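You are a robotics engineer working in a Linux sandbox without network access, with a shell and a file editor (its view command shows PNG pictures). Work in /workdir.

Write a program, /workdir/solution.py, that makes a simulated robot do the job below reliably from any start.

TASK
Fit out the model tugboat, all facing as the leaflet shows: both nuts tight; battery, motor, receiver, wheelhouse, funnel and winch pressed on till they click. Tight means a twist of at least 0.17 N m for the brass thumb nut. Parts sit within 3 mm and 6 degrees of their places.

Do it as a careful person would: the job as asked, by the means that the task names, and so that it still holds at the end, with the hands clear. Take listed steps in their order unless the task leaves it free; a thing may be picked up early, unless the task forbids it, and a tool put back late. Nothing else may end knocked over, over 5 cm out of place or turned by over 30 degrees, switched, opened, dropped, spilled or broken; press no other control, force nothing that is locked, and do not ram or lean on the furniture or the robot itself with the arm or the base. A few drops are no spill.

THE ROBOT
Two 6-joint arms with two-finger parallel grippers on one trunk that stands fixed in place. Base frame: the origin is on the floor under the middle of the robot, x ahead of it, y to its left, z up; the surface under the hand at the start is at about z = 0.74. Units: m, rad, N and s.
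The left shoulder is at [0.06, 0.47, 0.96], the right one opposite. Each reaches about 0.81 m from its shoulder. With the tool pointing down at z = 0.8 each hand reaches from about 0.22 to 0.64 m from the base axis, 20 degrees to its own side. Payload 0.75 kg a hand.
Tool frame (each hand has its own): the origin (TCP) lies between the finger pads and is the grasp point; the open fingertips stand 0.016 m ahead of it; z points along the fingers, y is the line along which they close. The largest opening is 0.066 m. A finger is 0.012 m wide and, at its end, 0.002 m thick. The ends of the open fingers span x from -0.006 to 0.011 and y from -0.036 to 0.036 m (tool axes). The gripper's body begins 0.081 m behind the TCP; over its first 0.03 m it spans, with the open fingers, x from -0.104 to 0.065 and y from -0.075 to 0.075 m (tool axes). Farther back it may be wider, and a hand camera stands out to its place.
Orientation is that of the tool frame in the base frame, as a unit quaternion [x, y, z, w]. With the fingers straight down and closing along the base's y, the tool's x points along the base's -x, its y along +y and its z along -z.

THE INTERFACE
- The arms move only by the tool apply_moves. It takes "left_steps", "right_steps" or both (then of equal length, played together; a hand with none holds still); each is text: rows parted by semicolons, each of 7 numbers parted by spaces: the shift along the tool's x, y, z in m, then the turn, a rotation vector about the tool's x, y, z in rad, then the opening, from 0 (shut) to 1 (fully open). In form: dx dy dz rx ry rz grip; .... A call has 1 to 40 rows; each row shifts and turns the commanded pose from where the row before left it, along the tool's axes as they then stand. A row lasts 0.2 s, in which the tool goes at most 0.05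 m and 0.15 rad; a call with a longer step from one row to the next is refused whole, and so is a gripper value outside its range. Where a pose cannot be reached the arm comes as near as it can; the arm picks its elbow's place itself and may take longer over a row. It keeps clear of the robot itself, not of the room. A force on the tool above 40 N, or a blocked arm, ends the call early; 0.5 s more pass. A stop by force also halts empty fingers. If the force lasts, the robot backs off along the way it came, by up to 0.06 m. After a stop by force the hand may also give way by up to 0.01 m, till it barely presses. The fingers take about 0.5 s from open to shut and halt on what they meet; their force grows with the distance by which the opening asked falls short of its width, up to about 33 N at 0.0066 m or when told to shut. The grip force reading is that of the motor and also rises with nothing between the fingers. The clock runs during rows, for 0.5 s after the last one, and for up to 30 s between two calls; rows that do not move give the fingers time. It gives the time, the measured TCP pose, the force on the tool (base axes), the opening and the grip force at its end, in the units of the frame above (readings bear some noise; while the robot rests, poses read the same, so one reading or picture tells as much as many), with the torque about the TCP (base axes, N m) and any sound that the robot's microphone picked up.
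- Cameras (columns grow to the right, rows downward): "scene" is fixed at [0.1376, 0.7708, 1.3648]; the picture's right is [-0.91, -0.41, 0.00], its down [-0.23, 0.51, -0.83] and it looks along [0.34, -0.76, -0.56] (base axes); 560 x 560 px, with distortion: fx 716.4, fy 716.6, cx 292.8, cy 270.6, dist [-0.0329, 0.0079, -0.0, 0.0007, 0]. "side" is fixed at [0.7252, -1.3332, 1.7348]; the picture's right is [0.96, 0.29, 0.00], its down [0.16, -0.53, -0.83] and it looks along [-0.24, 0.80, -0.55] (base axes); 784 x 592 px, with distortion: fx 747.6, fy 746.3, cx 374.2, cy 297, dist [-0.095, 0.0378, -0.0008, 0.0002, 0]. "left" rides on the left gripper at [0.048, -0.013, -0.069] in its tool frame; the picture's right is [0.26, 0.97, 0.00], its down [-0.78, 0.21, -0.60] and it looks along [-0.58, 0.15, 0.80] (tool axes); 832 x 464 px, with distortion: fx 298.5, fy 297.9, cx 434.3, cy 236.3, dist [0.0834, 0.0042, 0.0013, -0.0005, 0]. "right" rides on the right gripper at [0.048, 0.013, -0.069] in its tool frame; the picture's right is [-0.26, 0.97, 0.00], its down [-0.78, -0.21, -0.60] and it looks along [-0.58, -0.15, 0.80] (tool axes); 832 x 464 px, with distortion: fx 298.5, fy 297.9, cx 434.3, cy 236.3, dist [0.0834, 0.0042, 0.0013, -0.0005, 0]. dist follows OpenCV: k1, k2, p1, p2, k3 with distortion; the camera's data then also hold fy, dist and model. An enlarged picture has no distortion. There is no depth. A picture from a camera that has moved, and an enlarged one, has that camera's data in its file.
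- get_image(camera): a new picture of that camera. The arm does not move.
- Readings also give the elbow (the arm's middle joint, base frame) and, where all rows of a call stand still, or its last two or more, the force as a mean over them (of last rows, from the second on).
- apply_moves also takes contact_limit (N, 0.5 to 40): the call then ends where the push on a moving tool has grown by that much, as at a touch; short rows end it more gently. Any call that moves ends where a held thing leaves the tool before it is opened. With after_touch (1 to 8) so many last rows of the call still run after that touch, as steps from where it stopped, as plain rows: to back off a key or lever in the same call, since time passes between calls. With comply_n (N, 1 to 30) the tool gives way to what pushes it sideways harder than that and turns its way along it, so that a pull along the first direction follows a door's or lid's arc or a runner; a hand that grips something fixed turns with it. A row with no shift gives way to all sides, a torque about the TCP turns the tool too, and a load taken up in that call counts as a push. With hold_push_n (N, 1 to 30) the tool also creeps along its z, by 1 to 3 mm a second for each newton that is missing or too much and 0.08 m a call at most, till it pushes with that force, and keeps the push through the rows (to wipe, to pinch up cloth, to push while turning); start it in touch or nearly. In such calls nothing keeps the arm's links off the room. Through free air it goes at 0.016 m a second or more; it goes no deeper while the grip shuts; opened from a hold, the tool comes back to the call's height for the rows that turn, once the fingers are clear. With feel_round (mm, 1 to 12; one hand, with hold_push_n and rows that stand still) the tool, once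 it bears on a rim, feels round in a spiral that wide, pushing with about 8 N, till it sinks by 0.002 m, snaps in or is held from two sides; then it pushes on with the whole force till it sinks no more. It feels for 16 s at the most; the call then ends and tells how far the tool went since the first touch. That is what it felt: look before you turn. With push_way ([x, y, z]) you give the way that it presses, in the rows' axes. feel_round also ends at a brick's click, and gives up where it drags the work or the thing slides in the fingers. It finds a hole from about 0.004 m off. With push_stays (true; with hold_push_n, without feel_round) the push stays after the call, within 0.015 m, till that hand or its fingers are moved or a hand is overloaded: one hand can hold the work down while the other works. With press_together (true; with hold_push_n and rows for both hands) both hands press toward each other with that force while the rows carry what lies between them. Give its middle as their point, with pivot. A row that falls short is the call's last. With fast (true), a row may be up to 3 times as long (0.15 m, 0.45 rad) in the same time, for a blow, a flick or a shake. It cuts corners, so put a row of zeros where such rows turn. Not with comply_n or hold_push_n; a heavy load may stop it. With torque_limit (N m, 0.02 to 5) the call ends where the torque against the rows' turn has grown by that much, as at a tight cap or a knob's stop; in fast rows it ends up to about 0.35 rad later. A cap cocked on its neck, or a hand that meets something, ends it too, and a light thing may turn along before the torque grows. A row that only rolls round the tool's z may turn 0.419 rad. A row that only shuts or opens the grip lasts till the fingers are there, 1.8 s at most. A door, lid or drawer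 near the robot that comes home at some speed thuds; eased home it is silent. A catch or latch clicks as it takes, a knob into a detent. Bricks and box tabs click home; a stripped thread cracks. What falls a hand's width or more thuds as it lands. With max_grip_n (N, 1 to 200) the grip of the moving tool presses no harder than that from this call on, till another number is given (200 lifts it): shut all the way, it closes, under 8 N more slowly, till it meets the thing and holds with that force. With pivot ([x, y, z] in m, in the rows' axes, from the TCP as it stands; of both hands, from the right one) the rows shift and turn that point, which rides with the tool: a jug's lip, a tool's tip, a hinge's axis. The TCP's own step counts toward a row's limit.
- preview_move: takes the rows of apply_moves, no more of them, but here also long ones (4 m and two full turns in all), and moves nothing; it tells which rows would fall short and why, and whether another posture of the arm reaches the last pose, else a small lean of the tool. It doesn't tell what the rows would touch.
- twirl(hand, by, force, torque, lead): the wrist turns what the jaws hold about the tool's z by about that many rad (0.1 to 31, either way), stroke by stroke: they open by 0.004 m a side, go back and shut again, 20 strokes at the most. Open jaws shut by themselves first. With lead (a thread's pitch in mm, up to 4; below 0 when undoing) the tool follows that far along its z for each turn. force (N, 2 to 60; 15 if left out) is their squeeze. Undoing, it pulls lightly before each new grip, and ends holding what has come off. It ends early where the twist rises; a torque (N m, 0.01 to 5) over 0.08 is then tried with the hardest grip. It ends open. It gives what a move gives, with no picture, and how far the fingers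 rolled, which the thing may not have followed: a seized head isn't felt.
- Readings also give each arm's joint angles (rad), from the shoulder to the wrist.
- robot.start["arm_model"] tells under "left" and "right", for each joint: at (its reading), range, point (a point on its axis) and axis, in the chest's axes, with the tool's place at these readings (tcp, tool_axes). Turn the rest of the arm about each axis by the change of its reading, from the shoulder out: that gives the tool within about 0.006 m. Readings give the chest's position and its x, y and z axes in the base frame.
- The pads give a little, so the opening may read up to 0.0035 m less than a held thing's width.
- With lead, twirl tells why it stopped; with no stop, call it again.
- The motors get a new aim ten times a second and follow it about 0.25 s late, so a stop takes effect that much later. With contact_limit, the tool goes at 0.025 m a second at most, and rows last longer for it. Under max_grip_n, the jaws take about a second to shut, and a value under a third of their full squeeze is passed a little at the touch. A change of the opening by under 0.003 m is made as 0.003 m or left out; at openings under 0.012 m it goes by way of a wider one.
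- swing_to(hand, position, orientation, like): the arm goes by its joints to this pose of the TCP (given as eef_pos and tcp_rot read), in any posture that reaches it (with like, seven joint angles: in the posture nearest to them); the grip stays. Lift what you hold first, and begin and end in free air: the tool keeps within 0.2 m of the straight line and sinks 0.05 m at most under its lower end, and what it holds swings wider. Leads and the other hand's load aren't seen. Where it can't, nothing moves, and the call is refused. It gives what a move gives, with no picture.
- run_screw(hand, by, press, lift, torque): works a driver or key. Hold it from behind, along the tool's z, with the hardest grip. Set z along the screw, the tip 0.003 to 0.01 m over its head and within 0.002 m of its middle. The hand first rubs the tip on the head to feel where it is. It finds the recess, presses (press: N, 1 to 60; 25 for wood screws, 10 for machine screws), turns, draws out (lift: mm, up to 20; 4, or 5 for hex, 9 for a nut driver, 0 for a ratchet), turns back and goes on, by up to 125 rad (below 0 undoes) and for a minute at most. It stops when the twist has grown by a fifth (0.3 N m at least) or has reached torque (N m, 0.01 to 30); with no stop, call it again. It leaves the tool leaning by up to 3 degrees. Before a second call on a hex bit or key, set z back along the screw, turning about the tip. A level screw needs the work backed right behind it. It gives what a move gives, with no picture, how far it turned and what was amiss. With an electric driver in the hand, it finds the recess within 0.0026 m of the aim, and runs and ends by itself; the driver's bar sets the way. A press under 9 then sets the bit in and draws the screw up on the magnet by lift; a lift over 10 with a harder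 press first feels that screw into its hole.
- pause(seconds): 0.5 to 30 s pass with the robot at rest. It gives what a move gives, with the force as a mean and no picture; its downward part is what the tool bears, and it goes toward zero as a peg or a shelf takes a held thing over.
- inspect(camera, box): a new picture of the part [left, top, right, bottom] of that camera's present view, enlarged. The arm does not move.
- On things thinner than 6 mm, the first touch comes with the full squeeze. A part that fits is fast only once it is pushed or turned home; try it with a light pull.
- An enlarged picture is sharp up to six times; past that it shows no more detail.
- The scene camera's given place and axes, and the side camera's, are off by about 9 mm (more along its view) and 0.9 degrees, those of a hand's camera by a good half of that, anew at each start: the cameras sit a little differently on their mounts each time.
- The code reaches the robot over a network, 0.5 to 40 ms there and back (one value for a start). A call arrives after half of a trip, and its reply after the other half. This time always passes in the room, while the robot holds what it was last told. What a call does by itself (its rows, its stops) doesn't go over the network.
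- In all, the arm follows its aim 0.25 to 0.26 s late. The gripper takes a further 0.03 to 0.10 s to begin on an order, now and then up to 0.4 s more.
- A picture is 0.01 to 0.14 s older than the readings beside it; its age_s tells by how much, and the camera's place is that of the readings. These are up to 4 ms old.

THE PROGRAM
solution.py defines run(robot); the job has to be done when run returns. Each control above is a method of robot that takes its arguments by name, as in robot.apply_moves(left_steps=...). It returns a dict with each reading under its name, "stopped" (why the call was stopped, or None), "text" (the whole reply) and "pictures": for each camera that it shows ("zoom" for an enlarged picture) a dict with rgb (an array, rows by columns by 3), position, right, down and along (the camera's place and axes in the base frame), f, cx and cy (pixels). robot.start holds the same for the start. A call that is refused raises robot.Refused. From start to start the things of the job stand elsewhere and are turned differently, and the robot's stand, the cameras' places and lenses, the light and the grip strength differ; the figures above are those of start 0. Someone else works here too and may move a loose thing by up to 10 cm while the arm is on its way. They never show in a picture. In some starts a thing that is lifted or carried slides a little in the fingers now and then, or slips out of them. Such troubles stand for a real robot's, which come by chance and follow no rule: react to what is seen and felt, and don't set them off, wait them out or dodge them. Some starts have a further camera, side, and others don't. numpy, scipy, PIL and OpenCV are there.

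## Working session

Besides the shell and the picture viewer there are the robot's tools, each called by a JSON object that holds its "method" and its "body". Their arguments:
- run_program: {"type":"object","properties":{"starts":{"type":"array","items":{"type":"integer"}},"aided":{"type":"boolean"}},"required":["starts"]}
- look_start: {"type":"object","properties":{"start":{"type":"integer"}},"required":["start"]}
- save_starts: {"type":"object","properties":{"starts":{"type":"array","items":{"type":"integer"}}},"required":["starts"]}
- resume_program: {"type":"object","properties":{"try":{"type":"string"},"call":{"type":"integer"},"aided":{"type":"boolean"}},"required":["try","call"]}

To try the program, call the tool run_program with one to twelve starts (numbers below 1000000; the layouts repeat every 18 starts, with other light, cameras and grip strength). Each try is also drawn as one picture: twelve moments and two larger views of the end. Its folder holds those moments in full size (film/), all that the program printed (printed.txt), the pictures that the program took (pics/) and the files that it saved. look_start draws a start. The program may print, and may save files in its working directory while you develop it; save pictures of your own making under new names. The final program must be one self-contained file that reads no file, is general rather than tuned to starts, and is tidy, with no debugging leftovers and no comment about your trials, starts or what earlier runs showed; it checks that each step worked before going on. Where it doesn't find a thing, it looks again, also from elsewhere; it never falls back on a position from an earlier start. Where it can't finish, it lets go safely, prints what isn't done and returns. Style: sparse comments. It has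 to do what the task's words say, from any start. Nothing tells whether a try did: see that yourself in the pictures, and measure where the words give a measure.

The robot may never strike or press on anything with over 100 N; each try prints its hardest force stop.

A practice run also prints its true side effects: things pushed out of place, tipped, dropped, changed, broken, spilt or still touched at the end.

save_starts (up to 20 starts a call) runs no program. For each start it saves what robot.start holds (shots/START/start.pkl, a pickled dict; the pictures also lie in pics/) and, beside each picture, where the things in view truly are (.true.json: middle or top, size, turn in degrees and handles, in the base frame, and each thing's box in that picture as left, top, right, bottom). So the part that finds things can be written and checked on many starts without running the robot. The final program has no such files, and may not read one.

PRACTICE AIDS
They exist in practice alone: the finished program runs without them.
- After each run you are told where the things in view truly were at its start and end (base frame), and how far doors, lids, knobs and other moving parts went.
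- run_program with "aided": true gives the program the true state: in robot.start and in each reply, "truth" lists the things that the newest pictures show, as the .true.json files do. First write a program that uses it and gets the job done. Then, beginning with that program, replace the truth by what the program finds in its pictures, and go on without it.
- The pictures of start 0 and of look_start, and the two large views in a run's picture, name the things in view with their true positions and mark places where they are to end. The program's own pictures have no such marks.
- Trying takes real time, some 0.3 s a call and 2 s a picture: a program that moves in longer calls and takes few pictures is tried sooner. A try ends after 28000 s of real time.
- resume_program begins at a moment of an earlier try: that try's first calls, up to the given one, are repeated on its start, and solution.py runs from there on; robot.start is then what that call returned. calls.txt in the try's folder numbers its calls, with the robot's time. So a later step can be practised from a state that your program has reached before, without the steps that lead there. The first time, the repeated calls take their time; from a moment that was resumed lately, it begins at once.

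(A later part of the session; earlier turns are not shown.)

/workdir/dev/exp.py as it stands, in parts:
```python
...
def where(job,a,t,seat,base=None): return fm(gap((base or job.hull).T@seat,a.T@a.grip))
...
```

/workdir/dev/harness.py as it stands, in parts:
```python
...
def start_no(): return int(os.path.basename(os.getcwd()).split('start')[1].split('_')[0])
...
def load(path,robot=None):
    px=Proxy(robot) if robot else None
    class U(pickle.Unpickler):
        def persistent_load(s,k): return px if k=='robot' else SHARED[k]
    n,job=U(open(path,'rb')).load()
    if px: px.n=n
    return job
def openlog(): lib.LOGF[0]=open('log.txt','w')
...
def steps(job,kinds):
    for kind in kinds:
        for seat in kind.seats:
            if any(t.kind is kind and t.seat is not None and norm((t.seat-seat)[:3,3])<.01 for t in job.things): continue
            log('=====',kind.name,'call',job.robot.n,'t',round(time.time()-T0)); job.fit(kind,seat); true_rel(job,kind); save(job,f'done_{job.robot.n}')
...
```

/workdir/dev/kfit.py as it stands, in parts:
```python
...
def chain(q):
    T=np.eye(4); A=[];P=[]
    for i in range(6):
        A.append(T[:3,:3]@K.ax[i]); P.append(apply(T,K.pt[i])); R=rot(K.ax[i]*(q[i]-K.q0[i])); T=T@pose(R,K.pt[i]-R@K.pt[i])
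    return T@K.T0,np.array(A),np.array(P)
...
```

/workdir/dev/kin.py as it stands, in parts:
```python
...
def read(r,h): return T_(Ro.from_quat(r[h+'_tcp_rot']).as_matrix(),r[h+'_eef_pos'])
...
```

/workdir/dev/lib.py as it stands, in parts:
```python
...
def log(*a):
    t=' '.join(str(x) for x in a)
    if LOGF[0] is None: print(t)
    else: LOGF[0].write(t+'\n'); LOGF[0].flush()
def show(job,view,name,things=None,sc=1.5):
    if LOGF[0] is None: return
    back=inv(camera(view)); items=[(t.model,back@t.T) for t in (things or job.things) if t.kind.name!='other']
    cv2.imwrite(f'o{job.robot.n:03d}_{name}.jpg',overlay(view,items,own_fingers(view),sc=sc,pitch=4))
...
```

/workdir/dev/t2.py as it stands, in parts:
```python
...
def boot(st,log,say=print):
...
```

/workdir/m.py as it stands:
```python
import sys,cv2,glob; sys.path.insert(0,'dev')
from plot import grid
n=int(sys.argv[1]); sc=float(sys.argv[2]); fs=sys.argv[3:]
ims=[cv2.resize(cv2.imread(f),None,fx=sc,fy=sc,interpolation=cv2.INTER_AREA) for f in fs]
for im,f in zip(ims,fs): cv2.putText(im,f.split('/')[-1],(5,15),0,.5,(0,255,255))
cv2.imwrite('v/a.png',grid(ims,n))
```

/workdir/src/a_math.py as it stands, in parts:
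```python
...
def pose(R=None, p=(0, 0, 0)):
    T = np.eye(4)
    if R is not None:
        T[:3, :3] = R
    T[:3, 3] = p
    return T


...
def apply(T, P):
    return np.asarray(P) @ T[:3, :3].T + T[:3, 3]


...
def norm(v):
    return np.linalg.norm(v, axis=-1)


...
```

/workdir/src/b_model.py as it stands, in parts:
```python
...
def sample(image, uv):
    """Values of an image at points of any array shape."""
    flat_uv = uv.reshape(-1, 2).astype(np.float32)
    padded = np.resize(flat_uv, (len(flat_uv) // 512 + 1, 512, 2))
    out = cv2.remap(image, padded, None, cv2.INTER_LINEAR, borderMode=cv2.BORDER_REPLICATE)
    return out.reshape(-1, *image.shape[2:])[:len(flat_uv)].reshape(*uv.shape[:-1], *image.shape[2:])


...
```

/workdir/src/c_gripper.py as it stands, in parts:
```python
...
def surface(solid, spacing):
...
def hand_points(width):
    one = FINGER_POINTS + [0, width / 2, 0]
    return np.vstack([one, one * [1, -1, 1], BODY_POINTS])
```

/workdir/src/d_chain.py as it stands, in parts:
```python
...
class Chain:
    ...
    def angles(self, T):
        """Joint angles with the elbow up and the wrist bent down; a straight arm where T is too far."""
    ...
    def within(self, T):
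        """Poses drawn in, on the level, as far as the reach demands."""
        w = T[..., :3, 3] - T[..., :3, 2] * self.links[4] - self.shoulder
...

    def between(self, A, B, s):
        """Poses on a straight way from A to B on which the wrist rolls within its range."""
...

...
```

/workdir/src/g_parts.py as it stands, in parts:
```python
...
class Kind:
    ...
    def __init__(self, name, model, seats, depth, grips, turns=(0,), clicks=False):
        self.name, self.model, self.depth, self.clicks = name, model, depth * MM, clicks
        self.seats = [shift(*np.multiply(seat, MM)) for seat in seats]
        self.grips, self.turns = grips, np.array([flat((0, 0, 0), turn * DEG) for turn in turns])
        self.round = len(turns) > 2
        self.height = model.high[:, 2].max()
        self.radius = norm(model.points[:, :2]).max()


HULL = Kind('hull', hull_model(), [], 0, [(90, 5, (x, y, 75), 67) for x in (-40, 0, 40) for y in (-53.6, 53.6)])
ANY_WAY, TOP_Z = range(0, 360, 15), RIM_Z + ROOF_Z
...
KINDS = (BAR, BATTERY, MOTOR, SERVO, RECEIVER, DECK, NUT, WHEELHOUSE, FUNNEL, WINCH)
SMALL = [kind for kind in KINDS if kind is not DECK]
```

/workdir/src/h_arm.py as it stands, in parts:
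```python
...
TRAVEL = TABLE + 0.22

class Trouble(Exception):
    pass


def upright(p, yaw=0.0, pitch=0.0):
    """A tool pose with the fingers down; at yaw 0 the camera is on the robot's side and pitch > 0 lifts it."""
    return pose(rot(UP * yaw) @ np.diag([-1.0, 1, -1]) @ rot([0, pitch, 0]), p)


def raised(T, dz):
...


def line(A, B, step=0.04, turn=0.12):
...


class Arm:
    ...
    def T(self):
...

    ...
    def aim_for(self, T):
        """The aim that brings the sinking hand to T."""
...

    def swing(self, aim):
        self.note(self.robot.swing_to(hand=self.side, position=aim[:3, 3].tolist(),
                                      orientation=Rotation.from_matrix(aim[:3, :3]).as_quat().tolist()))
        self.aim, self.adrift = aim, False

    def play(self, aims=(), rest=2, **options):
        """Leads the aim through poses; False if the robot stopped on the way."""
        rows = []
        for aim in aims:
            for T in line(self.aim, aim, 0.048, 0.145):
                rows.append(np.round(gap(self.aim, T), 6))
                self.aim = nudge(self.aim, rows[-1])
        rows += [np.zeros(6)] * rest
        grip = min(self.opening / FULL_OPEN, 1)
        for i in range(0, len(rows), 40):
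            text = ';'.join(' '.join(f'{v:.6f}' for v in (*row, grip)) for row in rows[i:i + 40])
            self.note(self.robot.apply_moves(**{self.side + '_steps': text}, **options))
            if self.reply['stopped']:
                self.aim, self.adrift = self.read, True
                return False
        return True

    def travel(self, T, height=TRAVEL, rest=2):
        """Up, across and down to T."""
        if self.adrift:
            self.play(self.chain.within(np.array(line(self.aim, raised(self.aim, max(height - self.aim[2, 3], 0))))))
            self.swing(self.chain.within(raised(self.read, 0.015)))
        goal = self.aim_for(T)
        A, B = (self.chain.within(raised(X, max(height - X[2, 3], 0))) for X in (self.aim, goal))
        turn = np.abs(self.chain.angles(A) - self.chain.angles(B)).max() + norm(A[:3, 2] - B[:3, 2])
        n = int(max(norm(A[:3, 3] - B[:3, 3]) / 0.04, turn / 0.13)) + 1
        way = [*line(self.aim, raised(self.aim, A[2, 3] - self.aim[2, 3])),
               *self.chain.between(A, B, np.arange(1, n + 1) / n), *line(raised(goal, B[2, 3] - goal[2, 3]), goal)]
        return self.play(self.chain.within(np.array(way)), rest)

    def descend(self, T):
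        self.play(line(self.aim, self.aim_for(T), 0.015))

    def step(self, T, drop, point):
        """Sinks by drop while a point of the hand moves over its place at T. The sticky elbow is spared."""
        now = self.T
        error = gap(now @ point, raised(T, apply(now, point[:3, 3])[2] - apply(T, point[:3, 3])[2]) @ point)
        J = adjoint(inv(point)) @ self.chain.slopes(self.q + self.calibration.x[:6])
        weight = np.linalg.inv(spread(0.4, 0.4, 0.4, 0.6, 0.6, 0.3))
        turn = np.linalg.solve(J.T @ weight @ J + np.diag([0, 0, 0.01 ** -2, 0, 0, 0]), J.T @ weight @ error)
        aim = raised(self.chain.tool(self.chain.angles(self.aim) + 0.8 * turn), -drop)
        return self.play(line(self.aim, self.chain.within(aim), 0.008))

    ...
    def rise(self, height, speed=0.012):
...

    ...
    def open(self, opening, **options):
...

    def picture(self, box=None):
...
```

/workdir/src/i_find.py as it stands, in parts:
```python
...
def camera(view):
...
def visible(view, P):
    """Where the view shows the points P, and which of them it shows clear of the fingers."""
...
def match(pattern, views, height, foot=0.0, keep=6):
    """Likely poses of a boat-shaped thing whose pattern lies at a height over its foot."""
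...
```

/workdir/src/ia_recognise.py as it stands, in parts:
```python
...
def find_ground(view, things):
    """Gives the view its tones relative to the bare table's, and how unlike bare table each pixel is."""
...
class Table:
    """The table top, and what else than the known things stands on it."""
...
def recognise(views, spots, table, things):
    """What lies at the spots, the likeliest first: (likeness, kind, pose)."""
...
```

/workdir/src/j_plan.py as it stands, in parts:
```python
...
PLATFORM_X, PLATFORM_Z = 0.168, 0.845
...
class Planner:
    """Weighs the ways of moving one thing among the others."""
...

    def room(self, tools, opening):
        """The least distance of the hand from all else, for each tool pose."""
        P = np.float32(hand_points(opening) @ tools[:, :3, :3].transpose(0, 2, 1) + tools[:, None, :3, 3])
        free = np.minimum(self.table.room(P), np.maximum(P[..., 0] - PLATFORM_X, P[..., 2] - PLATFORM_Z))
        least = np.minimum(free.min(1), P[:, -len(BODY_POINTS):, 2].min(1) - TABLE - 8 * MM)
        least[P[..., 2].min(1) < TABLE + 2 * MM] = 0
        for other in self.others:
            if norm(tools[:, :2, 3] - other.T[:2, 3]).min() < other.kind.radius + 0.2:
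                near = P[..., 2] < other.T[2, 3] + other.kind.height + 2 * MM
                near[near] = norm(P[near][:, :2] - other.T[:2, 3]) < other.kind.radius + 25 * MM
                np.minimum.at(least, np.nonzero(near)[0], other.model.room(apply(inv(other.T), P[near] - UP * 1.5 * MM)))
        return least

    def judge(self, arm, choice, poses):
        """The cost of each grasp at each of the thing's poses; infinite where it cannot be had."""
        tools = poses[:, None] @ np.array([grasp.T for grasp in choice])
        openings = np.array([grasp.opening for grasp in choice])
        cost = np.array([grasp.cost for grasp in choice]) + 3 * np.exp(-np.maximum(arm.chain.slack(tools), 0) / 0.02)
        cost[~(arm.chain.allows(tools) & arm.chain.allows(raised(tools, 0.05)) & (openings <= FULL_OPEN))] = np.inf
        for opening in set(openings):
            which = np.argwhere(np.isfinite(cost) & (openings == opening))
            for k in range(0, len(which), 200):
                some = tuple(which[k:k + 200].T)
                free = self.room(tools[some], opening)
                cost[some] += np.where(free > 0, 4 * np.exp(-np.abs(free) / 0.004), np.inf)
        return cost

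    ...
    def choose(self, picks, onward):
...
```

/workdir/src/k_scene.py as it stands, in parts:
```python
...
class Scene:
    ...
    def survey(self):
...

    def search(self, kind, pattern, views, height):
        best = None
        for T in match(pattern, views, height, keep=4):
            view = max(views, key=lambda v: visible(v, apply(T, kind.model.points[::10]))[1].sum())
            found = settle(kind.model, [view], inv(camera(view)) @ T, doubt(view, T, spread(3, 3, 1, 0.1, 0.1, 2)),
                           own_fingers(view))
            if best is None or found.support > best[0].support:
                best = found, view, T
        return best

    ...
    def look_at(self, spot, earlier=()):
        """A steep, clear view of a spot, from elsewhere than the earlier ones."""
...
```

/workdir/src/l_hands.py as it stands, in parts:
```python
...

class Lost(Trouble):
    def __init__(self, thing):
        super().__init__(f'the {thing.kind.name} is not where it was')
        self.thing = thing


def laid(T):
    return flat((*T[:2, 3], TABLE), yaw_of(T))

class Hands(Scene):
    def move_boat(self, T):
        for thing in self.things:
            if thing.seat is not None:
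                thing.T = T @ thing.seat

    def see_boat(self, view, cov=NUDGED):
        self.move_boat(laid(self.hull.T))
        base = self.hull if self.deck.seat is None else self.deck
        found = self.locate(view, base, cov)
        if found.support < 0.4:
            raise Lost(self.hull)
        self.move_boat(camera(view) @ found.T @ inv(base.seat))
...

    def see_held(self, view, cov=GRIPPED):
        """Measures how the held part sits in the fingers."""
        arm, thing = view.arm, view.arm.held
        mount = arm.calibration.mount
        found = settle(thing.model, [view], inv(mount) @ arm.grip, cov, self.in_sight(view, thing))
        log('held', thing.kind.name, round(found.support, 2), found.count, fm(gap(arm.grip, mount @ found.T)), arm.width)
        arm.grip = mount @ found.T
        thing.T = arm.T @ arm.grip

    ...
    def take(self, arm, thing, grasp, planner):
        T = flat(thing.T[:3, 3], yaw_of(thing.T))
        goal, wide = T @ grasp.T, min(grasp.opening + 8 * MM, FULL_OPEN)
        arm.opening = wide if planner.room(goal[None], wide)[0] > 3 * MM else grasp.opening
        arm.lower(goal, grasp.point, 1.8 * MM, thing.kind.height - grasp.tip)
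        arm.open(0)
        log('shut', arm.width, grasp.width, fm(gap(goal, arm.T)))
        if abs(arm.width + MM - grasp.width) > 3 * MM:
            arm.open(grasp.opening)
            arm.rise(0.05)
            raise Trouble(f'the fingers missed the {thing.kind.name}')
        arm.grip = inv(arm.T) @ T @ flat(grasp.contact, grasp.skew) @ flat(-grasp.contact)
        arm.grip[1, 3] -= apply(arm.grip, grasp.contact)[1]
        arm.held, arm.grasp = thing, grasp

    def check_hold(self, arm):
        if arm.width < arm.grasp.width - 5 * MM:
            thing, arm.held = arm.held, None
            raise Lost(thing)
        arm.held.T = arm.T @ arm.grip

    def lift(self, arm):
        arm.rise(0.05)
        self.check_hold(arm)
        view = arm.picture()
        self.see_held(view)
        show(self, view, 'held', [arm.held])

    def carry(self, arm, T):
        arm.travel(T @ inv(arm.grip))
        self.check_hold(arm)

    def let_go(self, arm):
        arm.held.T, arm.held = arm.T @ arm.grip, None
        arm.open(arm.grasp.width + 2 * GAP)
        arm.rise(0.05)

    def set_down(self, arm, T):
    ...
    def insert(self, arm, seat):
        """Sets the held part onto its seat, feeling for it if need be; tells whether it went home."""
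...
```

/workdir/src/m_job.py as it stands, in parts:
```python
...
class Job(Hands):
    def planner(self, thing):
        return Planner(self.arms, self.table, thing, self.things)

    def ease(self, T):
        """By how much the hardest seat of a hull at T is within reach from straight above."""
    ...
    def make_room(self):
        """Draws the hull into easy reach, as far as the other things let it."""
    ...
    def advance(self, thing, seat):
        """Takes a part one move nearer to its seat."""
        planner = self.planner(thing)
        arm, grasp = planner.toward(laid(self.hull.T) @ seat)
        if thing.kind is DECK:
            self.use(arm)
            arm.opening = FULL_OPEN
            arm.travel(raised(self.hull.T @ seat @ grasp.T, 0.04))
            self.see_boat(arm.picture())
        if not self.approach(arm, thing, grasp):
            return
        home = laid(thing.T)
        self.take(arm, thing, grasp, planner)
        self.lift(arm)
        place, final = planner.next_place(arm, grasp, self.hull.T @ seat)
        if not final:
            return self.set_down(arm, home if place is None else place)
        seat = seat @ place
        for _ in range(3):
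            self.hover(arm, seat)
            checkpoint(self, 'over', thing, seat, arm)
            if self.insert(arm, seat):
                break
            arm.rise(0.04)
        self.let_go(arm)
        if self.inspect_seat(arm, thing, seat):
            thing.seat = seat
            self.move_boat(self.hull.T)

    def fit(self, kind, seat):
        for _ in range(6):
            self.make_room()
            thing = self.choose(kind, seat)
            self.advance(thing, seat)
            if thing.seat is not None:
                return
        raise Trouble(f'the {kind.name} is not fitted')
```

View /workdir/v/a.png

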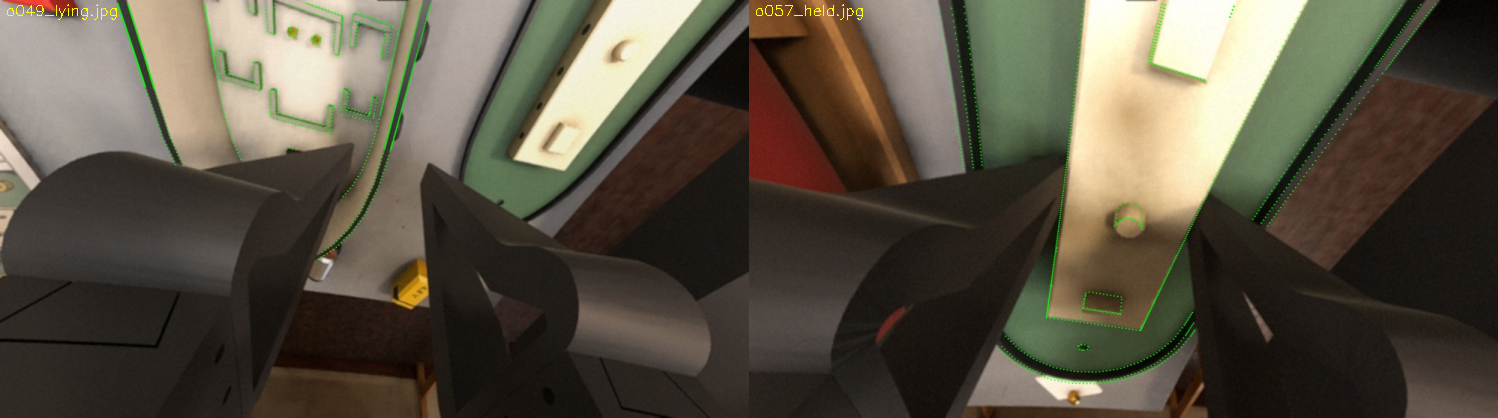

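```bash
cd /workdir; cat > dev/t9.py <<'E'
from harness import *
job=load('runs/019_start9/boot.pkl'); ims=[]
for side in (1,-1):
    P=apply(job.hull.T,np.stack(np.meshgrid(np.arange(-170,170,.25),side*57,np.arange(95,30,-.25),indexing='ij'),-1)[:,0].transpose(1,0,2)*MM)
    n=job.hull.T[:3,1]*side
    def sc(v):
        s=camera(v)[:3,3]-P[100,680]; return visible(v,P[::20,::20])[1].mean()*(s@n)/norm(s)**2
    for v in sorted(job.views,key=sc)[-2:]:
        im=sample(v.rgb,visible(v,P)[0])[:,:,::-1].copy(); im=np.uint8((im/255.)**.5*255)
        for x in range(-160,170,20): cv2.line(im,((x+170)*4,0),((x+170)*4,15),(0,255,0)); cv2.putText(im,str(x),((x+170)*4+2,14),0,.4,(0,255,255))
        ims.append(im)
cv2.imwrite('v/a.png',np.vstack(ims))
E
python3 dev/t9.py
```

```text
(no output)
```

View /workdir/v/a.png

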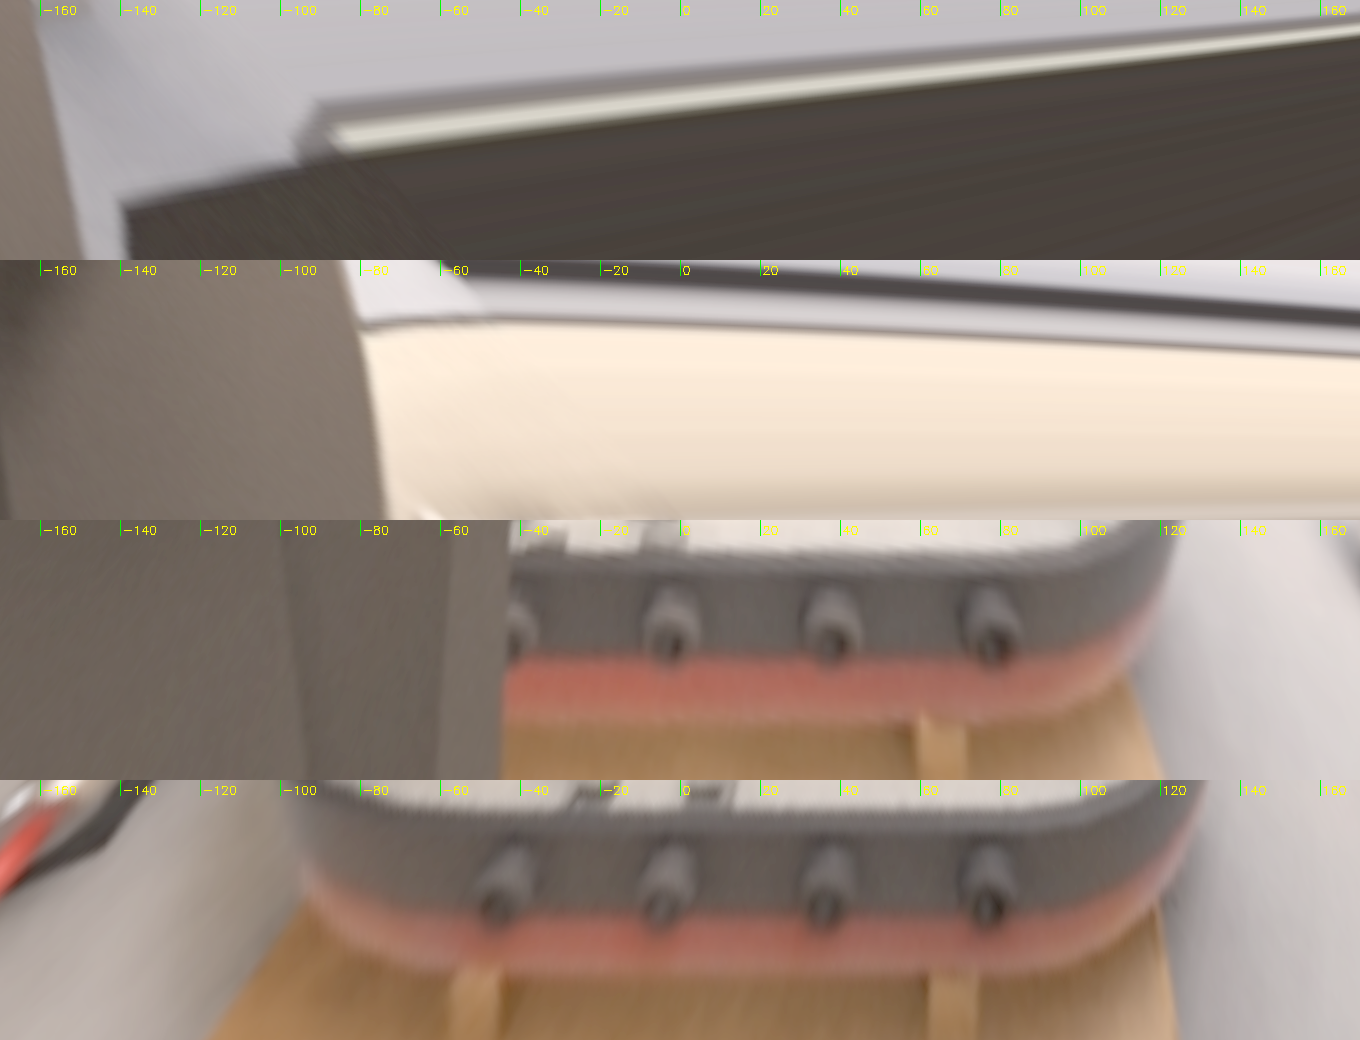

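```bash
cd /workdir; python3 - <<'E'
import re
def sub(f,a,b,n=1):
    s=open(f).read(); assert a in s,(f,a); open(f,'w').write(s.replace(a,b) if n==0 else s.replace(a,b,n))
sub('src/g_parts.py',"for x in (-40, 0, 40) for y","for x in (-22, 18) for y")
sub('src/g_parts.py',"        self.radius = norm(model.points[:, :2]).max()\n","        self.radius = norm(model.points[:, :2]).max()\n        self.shell = surface(model.points, 10 * MM)\n")
sub('src/h_arm.py','''class Trouble(Exception):
    pass
''','''class Trouble(Exception):
    pass


class Lost(Trouble):
    def __init__(self, thing):
        super().__init__(f'the {thing.kind.name} is not where it was')
        self.thing = thing
''')
sub('src/l_hands.py','''class Lost(Trouble):
    def __init__(self, thing):
        super().__init__(f'the {thing.kind.name} is not where it was')
        self.thing = thing


''','')
s=open('src/h_arm.py').read()
a=s.index("            if self.reply['stopped']:"); b=s.index("    def descend")
s=s[:a]+'''            if self.reply['stopped']:
                self.aim, self.adrift = self.read, True
                break
        self.check_hold()
        return not self.reply['stopped']

    def check_hold(self):
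        thing = self.held
        if thing:
            thing.T = self.T @ self.grip
            if self.width < self.grasp.width - 5 * MM or 'left the tool' in str(self.reply['stopped']):
                self.held = None
                raise Lost(thing)

    def travel(self, T, heights=lambda way: TRAVEL, pace=0.04):
        """Up, across and down to T; heights tells how high each pose of the way across has to be."""
        start = self.T
        turn = np.abs(self.chain.angles(start) - self.chain.angles(T)).max() + norm(start[:3, 2] - T[:3, 2])
        count = int(max(norm(start[:2, 3] - T[:2, 3]) / pace, turn / 0.13)) + 2
        way = self.chain.between(start, T, np.linspace(0, 1, count))
        way[:, 2, 3] = np.maximum(way[:, 2, 3], heights(way))
        if self.adrift:
            self.play(self.chain.within(np.array(line(self.aim, raised(self.aim, way[0, 2, 3] - start[2, 3]), pace))))
            self.swing(self.chain.within(raised(self.read, 0.015)))
            start = self.T
        corners = [start, way[0], *way, way[-1], T]
        if not self.play([self.aim_for(X) for A, B in itertools.pairwise(corners) for X in line(A, B, pace * 1.2, 0.14)]):
            raise Trouble('the hand met something on its way')

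'''+s[b:]
s=s.replace("        self.aim, self.adrift = aim, False\n","        self.aim, self.adrift = aim, False\n        self.check_hold()\n")
open('src/h_arm.py','w').write(s)

s=open('src/j_plan.py').read()
a=s.index("    def room(self, tools"); b=s.index("        for other in self.others:")
s=s[:a]+'''    def room(self, tools, opening, load=np.zeros((0, 3))):
        """The least distance of the hand and the points of its load from all else, for each tool pose."""
        P = np.float32(np.vstack([load, hand_points(opening)]) @ tools[:, :3, :3].transpose(0, 2, 1) + tools[:, None, :3, 3])
        free = np.minimum(self.table.room(P), np.maximum(P[..., 0] - PLATFORM_X, P[..., 2] - PLATFORM_Z))
        least = np.minimum(free.min(1), P[:, -len(BODY_POINTS):, 2].min(1) - TABLE - 8 * MM)
        least[P[..., 2].min(1) < TABLE + 2 * MM] = 0
'''+s[b:]
s=s.replace("< other.kind.radius + 0.2:","< other.kind.radius + 0.22:")
s=s.replace('''    def judge(self, arm, choice, poses):''','''    def heights(self, arm, way):
        """How high the hand has to be on a way for it and its load to pass over everything."""
        levels = np.arange(TABLE + 0.02, TRAVEL + 0.03, 0.01)
        tools = np.repeat(way[:, None], len(levels), 1)
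        tools[..., 2, 3] = levels - 16 * MM
        free = self.room(arm.chain.within(tools).reshape(-1, 4, 4), arm.width, apply(arm.grip, self.kind.shell))
        needed = np.where(free.reshape(len(way), -1) < 15 * MM, levels + 0.01, TABLE).max(1)
        needed = np.maximum(needed, np.maximum(np.r_[needed[1:], 0], np.r_[0, needed[:-1]]))
        return np.minimum(np.maximum.accumulate(needed), np.maximum.accumulate(needed[::-1])[::-1])

    def judge(self, arm, choice, poses):''')
open('src/j_plan.py','w').write(s)

s=open('src/l_hands.py').read()
a=s.index("    def check_hold(self, arm):"); b=s.index("    def let_go")
s=s[:a]+'''    def lift(self, arm):
        arm.rise(0.03)
        view = arm.picture()
        self.see_held(view)
        show(self, view, 'held', [arm.held])

    def carry(self, arm, T):
        arm.travel(T @ inv(arm.grip), functools.partial(self.planner(arm.held).heights, arm), 0.022)

'''+s[b:]
s=s.replace("                self.check_hold(arm)\n","")
s=s.replace("class Hands(Scene):\n","class Hands(Scene):\n    def planner(self, thing):\n        return Planner(self.arms, self.table, thing, self.things)\n\n")
s=s.replace("        arm.held, arm.grasp = thing, grasp\n","        arm.held, arm.grasp, arm.home = thing, grasp, T\n")
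s=s.replace('''    def see_held(self''','''    def find_again(self, thing):
        """Looks for a thing round the place where it was last known, then over the whole table."""
        spot, views = laid(thing.T)[:3, 3], []
        others = [other for other in self.things if other is not thing]
        for radius in (0.12, 0.2, 1.0):
            if radius < 1:
                for _ in range(2):
                    views.append(self.look_at(spot, views))
            else:
                views += self.survey()
            if thing.kind in SMALL:
                for view in views:
                    find_ground(view, others)
                table = Table(views, others)
                spots = table.spots[norm(table.spots - spot) < radius]
                found = [(score, T) for score, kind, T in recognise(views, spots, table, others) if kind is thing.kind]
                log('again', found[:2])
                if found and found[0][0] > 0.38:
                    thing.T = found[0][1]
                    return
            else:
                base = self.deck if self.deck.seat is not None else thing
                pattern, height = (DECK_PATTERN, PLATE_Z) if base is self.deck else (HULL_PATTERN, RIM_Z)
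                found, view, _ = self.search(base.kind, pattern, views, height * MM, 0 if base.seat is None else base.seat[2, 3])
                log('again', found.support, found.count)
                if found.support > 0.5:
                    base.T = camera(view) @ found.T
                    if base.seat is not None:
                        self.move_boat(base.T @ inv(base.seat))
                    return
        raise Trouble(f'the {thing.kind.name} is not to be found')

    def see_held(self''')
open('src/l_hands.py','w').write(s)
sub('src/k_scene.py',"def search(self, kind, pattern, views, height):","def search(self, kind, pattern, views, height, foot=0.0):")
sub('src/k_scene.py',"match(pattern, views, height, keep=4)","match(pattern, views, height, foot, keep=4)")
s=open('src/m_job.py').read()
s=s.replace('''    def planner(self, thing):
        return Planner(self.arms, self.table, thing, self.things)

''','')
s=s.replace("        home = laid(thing.T)\n","").replace("home if place is None","arm.home if place is None")
s=s[:s.index("    def fit(self")]+'''    def free_hands(self):
        for arm in self.arms:
            if arm.held and arm.held.seat is None:
                self.set_down(arm, arm.home)
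            elif arm.held:
                self.let_go(arm)

    def fit(self, kind, seat):
        lost = None
        for _ in range(12):
            try:
                self.free_hands()
                if lost:
                    self.find_again(lost)
                    lost = None
                self.make_room()
                thing = self.choose(kind, seat)
                self.advance(thing, seat)
                if thing.seat is not None:
                    return
            except Lost as trouble:
                log('LOST', trouble)
                lost = trouble.thing
            except Trouble as trouble:
                log('TROUBLE', trouble)
                raise
        raise Trouble(f'the {kind.name} is not fitted')
'''
open('src/m_job.py','w').write(s)
E
cat > solution.py <<'E'
import sys; sys.path.insert(0,'/workdir/dev')
from harness import *
def run(robot):
    openlog(); job=load(f'/workdir/runs/020_start{start_no()}/found.pkl',robot)
    steps(job,KINDS[:6])
E
cat v/d7.txt | tr '\n' ' '; python3 -c "
import sys; sys.path.insert(0,'dev')
from harness import *
print([len(k.shell) for k in KINDS])"
```

```text
0 20 1 20 2 22 3 20 4 20 5 20 6 20 7 22 8 20 9 20 10 20 11 24 13 24 14 24 15 24 16 22 17 20 [42, 96, 60, 32, 42, 842, 26, 99, 42, 29]
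```

{"method": "resume_program", "body": {"try": "020_start1", "call": 46, "aided": true}}

```text
start 1: the program crashed; ended at 699 s after 287 calls; force stops 0; side effects: none; picture: runs/021_start1/film.png
truly, at the start (base frame, m): open tugboat hull middle [0.462, 0.078, 0.788], turned -91.0 degrees; green tugboat deck middle [0.281, 0.069, 0.754], turned -91.0 degrees; blue rudder servo middle [0.715, -0.284, 0.754], turned -17.0 degrees; ballast bar middle [0.569, 0.021, 0.748], turned 86.0 degrees; ballast bar middle [0.585, -0.119, 0.748], turned -122.0 degrees; yellow battery pack middle [0.33, 0.319, 0.754], turned 71.0 degrees; drive motor middle [0.439, 0.293, 0.755], turned -103.0 degrees; red radio receiver middle [0.611, 0.111, 0.748], turned 9.0 degrees; brass thumb nut middle [0.627, -0.216, 0.748], turned -80.0 degrees; brass thumb nut middle [0.362, -0.268, 0.748], turned -23.0 degrees; white wheelhouse middle [0.572, 0.32, 0.762], turned 18.0 degrees; orange funnel middle [0.409, -0.175, 0.761], turned -108.0 degrees; towing winch middle [0.54, -0.221, 0.753], turned 11.0 degrees; capstan drum middle [0.443, -0.39, 0.778], turned -90.0 degrees
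truly, at the end (base frame, m): open tugboat hull middle [0.38, 0.089, 0.788], turned -86.0 degrees; green tugboat deck middle [0.259, 0.067, 0.754], turned -90.0 degrees; blue rudder servo middle [0.303, -0.226, 0.754], turned 90.0 degrees; ballast bar middle [0.413, 0.114, 0.786], turned -86.0 degrees; ballast bar middle [0.345, 0.109, 0.786], turned 94.0 degrees; yellow battery pack middle [0.378, 0.121, 0.793], turned -86.0 degrees; drive motor middle [0.383, 0.041, 0.793], turned -86.0 degrees; red radio receiver middle [0.611, 0.111, 0.748], turned 9.0 degrees; brass thumb nut middle [0.627, -0.216, 0.748], turned -80.0 degrees; brass thumb nut middle [0.362, -0.268, 0.748], turned -23.0 degrees; white wheelhouse middle [0.572, 0.32, 0.762], turned 18.0 degrees; orange funnel middle [0.409, -0.175, 0.761], turned -108.0 degrees; towing winch middle [0.54, -0.221, 0.753], turned 11.0 degrees; capstan drum middle [0.443, -0.39, 0.778], turned -90.0 degrees; brass crown nut middle [0.313, -0.58, 0.748], turned 90.0 degrees; planked capstan base middle [0.453, -0.55, 0.798], turned -90.0 degrees
Traceback (most recent call last):
  File "solution.py", line 5, in run
    steps(job,KINDS[:6])
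    ~~~~~^^^^^^^^^^^^^^^
  File "/workdir/dev/harness.py", line 68, in steps
    log('=====',kind.name,'call',job.robot.n,'t',round(time.time()-T0)); job.fit(kind,seat); true_rel(job,kind); save(job,f'done_{job.robot.n}')
                                                                         ~~~~~~~^^^^^^^^^^^
  File "/workdir/src/m_job.py", line 108, in fit
    self.advance(thing, seat)
    ~~~~~~~~~~~~^^^^^^^^^^^^^
  File "/workdir/src/m_job.py", line 74, in advance
    self.take(arm, thing, grasp, planner)
    ~~~~~~~~~^^^^^^^^^^^^^^^^^^^^^^^^^^^^
  File "/workdir/src/l_hands.py", line 116, in take
    raise Trouble(f'the fingers missed the {thing.kind.name}')
lib.Trouble: the fingers missed the servo
```

```bash
cd /workdir; grep -v "   lower" runs/021_start1/log.txt | cut -c1-230
```

```text
===== ballast bar call 46 t 55
room [-0.056  0.     0.   ] -0.022 0.014
plan hull left w 5 tilt 0 skew 0 cost 0.0 0.0
locate hull 0.71 783 [ 0.28 -0.88  0.43  0.25 -0.16 -0.12]
shut 0.004 0.005 [-0.16 -0.02  0.96  0.14 -0.11  0.25]
   drag [-25.   -0.   -0.1] [-1.8  1.5 -1.8]
   drag [-33.9  -3.5  -0.2] [ 6.64 -4.92 -3.39]
   drag [-8.7 -1.9 -0.1] [ 6.01 -3.18 -3.15]
   drag [-0.6 -0.7 -0.3] [ 5.78 -2.87 -3.72]
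   drag [-0.6 -0.7 -0.3] [ 5.78 -2.87 -3.72]
locate hull 0.67 715 [-0.62 -1.96  0.45  0.42 -0.49  0.79]
plan ballast bar right w 14 tilt 20 skew 0 cost 0.8 10.2
likeness ballast bar 0.41
locate ballast bar 0.5 116 [ 0.1   0.01  0.33 -0.    0.02  7.58]
shut 0.013 0.014 [ 1.53  0.29  0.13 -0.05 -0.21  0.09]
held ballast bar 0.71 112 [-3.31 -0.31  0.6  -0.67  0.26 -0.35] 0.013
onward inf 9.9
set [-0.11  0.38  0.44  0.11 -0.27  0.09] [-0.83 -0.58  1.6 ]
plan deck left w 44 tilt 0 skew 0 cost 0.1 46.9
locate deck 0.85 575 [ 0.83 -1.24  1.1   0.08 -0.17 -0.15]
shut 0.0435 0.044 [-1.03  1.15  0.67 -0.29 -0.27  0.07]
held deck 0.7 696 [-1.04  0.08  0.1  -0.01 -0.39 -0.03] 0.0435
set [ 1.26  0.89  1.41 -0.12 -0.34  0.26] [0.05 0.28 3.49]
locate deck 0.81 551 [ 0.92 -0.46  1.38  0.05 -0.2  -0.04]
room [-0.02  0.    0.  ] 0.009 0.021
plan hull left w 5 tilt 0 skew 0 cost 0.0 0.0
locate hull 0.71 761 [-0.14 -0.49  0.44  0.23 -0.19  0.13]
shut 0.0042 0.005 [-0.84  0.19  0.65 -0.19  0.22 -0.05]
   drag [-20.4   0.1  -0.4] [ 0.6 -0.7 -2.6]
   drag [-8.5 -1.3 -0.1] [ 5.81 -4.43 -3.04]
   drag [-1.9 -2.1 -0.1] [ 5.62 -3.22 -3.47]
locate hull 0.71 706 [ 0.04 -2.81  0.63  0.25 -0.4   0.25]
plan ballast bar left w 14 tilt 35 skew 10 cost 3.6 5.8
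likeness ballast bar 0.47
locate ballast bar 0.5 102 [-0.31 -0.    0.26 -0.    0.02  5.23]
shut 0.0132 0.014 [-1.54  0.45  1.6   0.57  0.49 -0.31]
held ballast bar 0.67 130 [ 0.96  0.05  0.21  0.7  -0.19  1.54] 0.0132
onward inf 4.8
set [-1.18  0.03  0.72 -0.2   0.19  0.23] [-1.29  0.23  0.73]
plan ballast bar left w 44 tilt 5 skew 0 cost 0.0 0.7
likeness ballast bar 0.48
locate ballast bar 0.54 106 [-2.28  0.4   0.13  0.   -0.   -0.22]
shut 0.043 0.044 [ 0.18 -0.    0.43 -0.04 -0.09  0.06]
held ballast bar 0.66 132 [-0.04 -0.65 -0.56 -0.9  -0.27  0.05] 0.043
onward 0.8 inf
held ballast bar 0.6 130 [-0.01 -0.1  -0.06 -0.02 -0.12 -0.13] 0.043
locate hull 0.63 958 [ 0.17 -0.99 -0.2   0.08  0.06  0.05]
held ballast bar 0.68 130 [ 0.03 -0.02 -0.05 -0.18 -0.09  0.16] 0.043
locate hull 0.61 930 [ 0.34  0.08 -0.06  0.17  0.16 -0.03]
== checkpoint over_151 call 151
at [-0.4   0.24  7.   -0.07  0.56 -0.55] [-0.1   0.23  0.66]
at [-0.68  1.32  4.62  0.15  0.54 -0.46] [-0.8   1.75  4.6 ]
  #156 apply_moves {'hold_push_n': 5, 'feel_round': 4} | the left tool went since the first touch: [-0.0032, 0.0023, -0.0043] stopped in row 2 (left hand): it sank and bears again, or is held from two sides; the commanded pose is 
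at [-2.97 -2.06  0.32  0.7  -0.17  0.66] [0.05 0.33 5.69]
at [-1.86 -0.87 -0.18  0.91 -0.42  0.75] [-3.57  3.88  6.67]
locate hull 0.64 972 [-1.22 -1.11 -0.13  0.08  0.09  0.45]
locate ballast bar 0.47 96 [ 0.16  0.38  0.57 -0.69 -0.24 -0.02]
TRUE ballast bar [-0.03  0.73  0.    0.  ] tilt 0
== checkpoint done_160 call 160
===== ballast bar call 160 t 262
plan ballast bar left w 44 tilt 20 skew 0 cost 2.1 3.8
likeness ballast bar 0.3
locate ballast bar 0.05 110 [-0.26  2.69  0.03 -0.01 -0.01  0.07]
LOST the ballast bar is not where it was
again [(np.float64(0.49479849540655185), array([[ 1.   ,  0.   ,  0.   ,  0.333],
       [ 0.   ,  1.   ,  0.   , -0.152],
       [ 0.   ,  0.   ,  1.   ,  0.74 ],
       [ 0.   ,  0.   ,  0.   ,  1.   ]]))]
plan ballast bar right w 14 tilt 0 skew 0 cost 0.0 9.9
likeness ballast bar 0.46
locate ballast bar 0.6 130 [ 1.84  1.27  0.09 -0.04  0.01  0.27]
shut 0.013 0.014 [-0.13 -0.52  0.4   0.02 -0.26 -0.17]
held ballast bar 0.58 131 [-3.2  -0.35  0.2  -0.65 -0.22  0.1 ] 0.013
onward inf 9.9
set [ 0.87 -1.14  0.05 -0.19 -0.07 -0.34] [-0.48 -0.51  2.1 ]
plan ballast bar left w 44 tilt 20 skew 0 cost 2.2 3.8
likeness ballast bar 0.51
locate ballast bar 0.61 105 [ 0.01  1.08  0.35  0.01 -0.01 -0.22]
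shut 0.043 0.044 [-1.    1.15  1.87 -0.23 -0.27  0.32]
held ballast bar 0.7 135 [-0.36 -0.72  1.28 -0.66  0.78 -0.06] 0.043
onward 6.8 4.7
set [-0.04  0.21  0.41  0.17  0.21 -0.04] [0.44 0.13 1.22]
plan ballast bar left w 44 tilt 5 skew 0 cost 0.0 0.7
likeness ballast bar 0.51
locate ballast bar 0.57 107 [-2.39 -0.39  0.09 -0.03  0.   -0.23]
shut 0.043 0.044 [-0.53 -0.44 -0.35  0.19  0.05 -0.12]
held ballast bar 0.68 135 [-0.16 -0.52  0.13 -0.8   0.26  0.11] 0.043
onward 0.6 inf
held ballast bar 0.62 127 [-0.04  0.27 -0.51  1.17  0.29 -0.07] 0.043
locate hull 0.64 769 [-0.21  0.95 -0.2  -0.17 -0.12  0.09]
held ballast bar 0.51 128 [ 0.04  0.35  0.08  1.03 -0.18  0.12] 0.043
locate hull 0.63 802 [-0.21 -0.24  0.13 -0.31 -0.33 -0.1 ]
== checkpoint over_221 call 221
at [-0.32  0.51  6.28  0.2  -0.34 -0.54] [ 0.27 -0.27  0.67]
at [-0.33  0.01  0.17  0.23 -0.22 -0.36] [0.22 0.18 0.89]
at [-0.33  0.01  0.17  0.23 -0.22 -0.36] [0.22 0.18 0.89]
at [-0.69 -0.24 -0.05  0.25 -0.1  -0.47] [-0.39  1.41  7.2 ]
locate hull 0.63 843 [ 0.18  0.28  0.2  -0.23 -0.29  0.04]
locate ballast bar 0.39 96 [ 0.54 -0.97 -0.5   0.84  0.11 -0.52]
TRUE ballast bar [-0.03  0.73  0.    0.  ] tilt 0
TRUE ballast bar [  0.21   0.55   0.   179.  ] tilt 0
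== checkpoint done_229 call 229
===== battery call 229 t 429
plan battery left w 56 tilt 0 skew 0 cost 0.0 0.2
likeness battery 0.79
locate battery 0.64 196 [-0.04 -0.76  0.02  0.05 -0.    0.73]
shut 0.0552 0.056 [ 0.22 -0.11 -0.21  0.16  0.   -0.24]
held battery 0.7 277 [ 0.01 -0.06  0.21 -0.02 -0.01  0.2 ] 0.0552
onward 0.2 inf
held battery 0.68 278 [-0.1  -0.02  0.13 -0.02  0.14 -0.16] 0.0552
locate hull 0.63 889 [ 0.57 -0.72  0.08  0.27  0.   -0.02]
held battery 0.63 278 [ 0.1  -0.03  0.05 -0.17 -0.29  0.1 ] 0.0552
locate hull 0.57 842 [ 0.4  -0.16  0.03  0.36 -0.01 -0.  ]
== checkpoint over_246 call 246
at [-0.85  0.28  4.65  0.07  0.2  -0.04] [-0.53  1.21  1.  ]
at [-0.81  0.39  2.66  0.18  0.19 -0.06] [-1.15  1.84  2.14]
  #252 apply_moves {'hold_push_n': 5, 'feel_round': 4} | the left tool went since the first touch: [-0.0029, 0.003, -0.0001]
at [-3.61 -2.14  2.6   1.01 -0.67 -0.15] [0.06 0.68 5.41]
held battery 0.66 278 [-0.01 -0.02 -0.04 -0.    0.06 -0.04] 0.0552
locate hull 0.62 927 [-4.05 -3.86  0.08  0.23 -0.01  0.26]
held battery 0.58 278 [-0.03  0.12  0.    0.16  0.06 -0.  ] 0.0552
locate hull 0.58 827 [ 0.07 -0.16  0.21  0.36 -0.01 -0.01]
== checkpoint over_259 call 259
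at [-0.52  0.48  5.35 -0.25  0.2  -0.01] [ 0.58 -0.03  0.16]
at [-0.67  0.89  1.75 -0.04  0.07 -0.04] [-1.    1.34  6.62]
at [-0.67  0.89  1.75 -0.04  0.07 -0.04] [-1.    1.34  6.62]
at [-0.61  0.96  1.74 -0.05 -0.05 -0.05] [-2.66  3.63 13.24]
  #266 apply_moves {'hold_push_n': 22} | heard: snap
at [-0.62  0.63  0.54 -0.06 -0.05 -0.06] [-6.31  8.57 20.54]
locate hull 0.59 887 [-0.02  0.2   0.11  0.3   0.07 -0.01]
locate battery 0.67 203 [-0.25 -0.28  0.95 -0.62  0.19 -0.21]
TRUE battery [-0.46  0.31  0.    0.  ] tilt 0
== checkpoint done_269 call 269
===== motor call 269 t 516
plan motor left w 26 tilt 0 skew 0 cost 0.0 0.3
likeness motor 0.48
locate motor 0.6 133 [ 0.39 -1.24 -0.06 -0.04  0.01  5.42]
shut 0.025 0.026000000000000002 [-0.95  0.93  0.01 -0.26  0.1   0.24]
held motor 0.53 166 [ 0.82 -0.11 -1.06 -0.39 -0.5  -0.98] 0.025
onward 0.3 inf
held motor 0.52 164 [ 0.04  0.17 -0.15  0.26  0.14  0.41] 0.025
locate hull 0.74 451 [-0.14  0.68  0.32 -0.08  0.05  0.06]
held motor 0.46 166 [ 0.2  -0.2  -0.53 -0.28  0.01 -0.66] 0.025
locate hull 0.52 694 [ 0.17 -0.14  0.35 -0.17  0.08 -0.03]
== checkpoint over_285 call 285
at [ 0.96  0.09  4.57 -0.12 -0.12  0.1 ] [ 0.97 -1.27  0.17]
at [ 0.88  0.39  4.17 -0.12 -0.12  0.1 ] [0.07 0.42 4.11]
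  #292 apply_moves {'hold_push_n': 5, 'feel_round': 4} | the left tool went since the first touch: [-0.0014, 0.0013, -0.004] stopped in row 2 (left hand): it sank and bears again, or is held from two sides; the commanded pose is n
at [ 0.21 -0.4   0.25  0.75 -1.46 -0.3 ] [-0.22  0.45  5.9 ]
at [ 0.47 -0.2  -0.06  0.83 -1.55 -0.31] [-3.59  5.6  11.32]
at [ 1.01  0.25 -0.99  0.89 -1.79 -0.58] [-8.75 11.96 19.87]
  #295 apply_moves {'hold_push_n': 27} | heard: snap
at [ 1.98 -0.07 -3.43  0.88 -1.95 -0.6 ] [-10.74  14.3   24.25]
locate hull 0.55 692 [-0.36 -0.34  0.57 -0.2   0.15  0.06]
locate motor 0.51 168 [-0.44  0.07  0.37 -0.02  0.05 -0.33]
TRUE motor [ 0.69 -0.36  0.    0.  ] tilt 0
== checkpoint done_298 call 298
===== servo call 298 t 568
plan servo right w 12 tilt 35 skew 0 cost 2.3 7.3
likeness servo 0.69
locate servo 0.73 88 [ 0.26  0.02  0.04  0.03 -0.05  1.84]
shut 0.0109 0.012 [-0.11  0.04  1.32 -0.57 -0.57  0.05]
held servo 0.7 114 [ 3.53  0.35  0.14 -0.38 -0.88  0.21] 0.0109
onward inf 6.3
set [ 0.36 -0.38 -0.33 -0.25 -0.14 -0.29] [-0.7  -0.63  3.38]
plan servo right w 12 tilt -5 skew 0 cost 0.0 2.2
likeness servo 0.63
locate servo 0.6 101 [ 0.77 -1.46  0.06 -0.   -0.01 -0.78]
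shut 0.0147 0.012 [ 1.39  0.24 -0.28  0.01  0.09 -0.03]
TROUBLE the fingers missed the servo
```

```bash
cd /workdir/runs/021_start1; ls o*; cd /workdir; python3 m.py 2 0.6 $(ls runs/021_start1/o*lying.jpg | sed -n 2p) $(ls runs/021_start1/o*held.jpg | sed -n 1p) $(ls runs/021_start1/o*lying.jpg | tail -2 | head -1) $(ls runs/021_start1/o*held.jpg | tail -1)
```

```text
o049_lying.jpg
o065_lying.jpg
o072_held.jpg
o085_lying.jpg
o093_held.jpg
o106_lying.jpg
o120_lying.jpg
o128_held.jpg
o140_lying.jpg
o147_held.jpg
o149_hover.jpg
o151_hover.jpg
o160_seated.jpg
o172_lying.jpg
o179_held.jpg
o192_lying.jpg
o198_held.jpg
o210_lying.jpg
o217_held.jpg
o219_hover.jpg
o221_hover.jpg
o229_seated.jpg
o233_lying.jpg
o241_held.jpg
o244_hover.jpg
o246_hover.jpg
o257_hover.jpg
o259_hover.jpg
o269_seated.jpg
o273_lying.jpg
o281_held.jpg
o283_hover.jpg
o285_hover.jpg
o298_seated.jpg
o304_lying.jpg
o312_held.jpg
o325_lying.jpg
over_151.pkl
over_221.pkl
over_246.pkl
over_259.pkl
over_285.pkl
```

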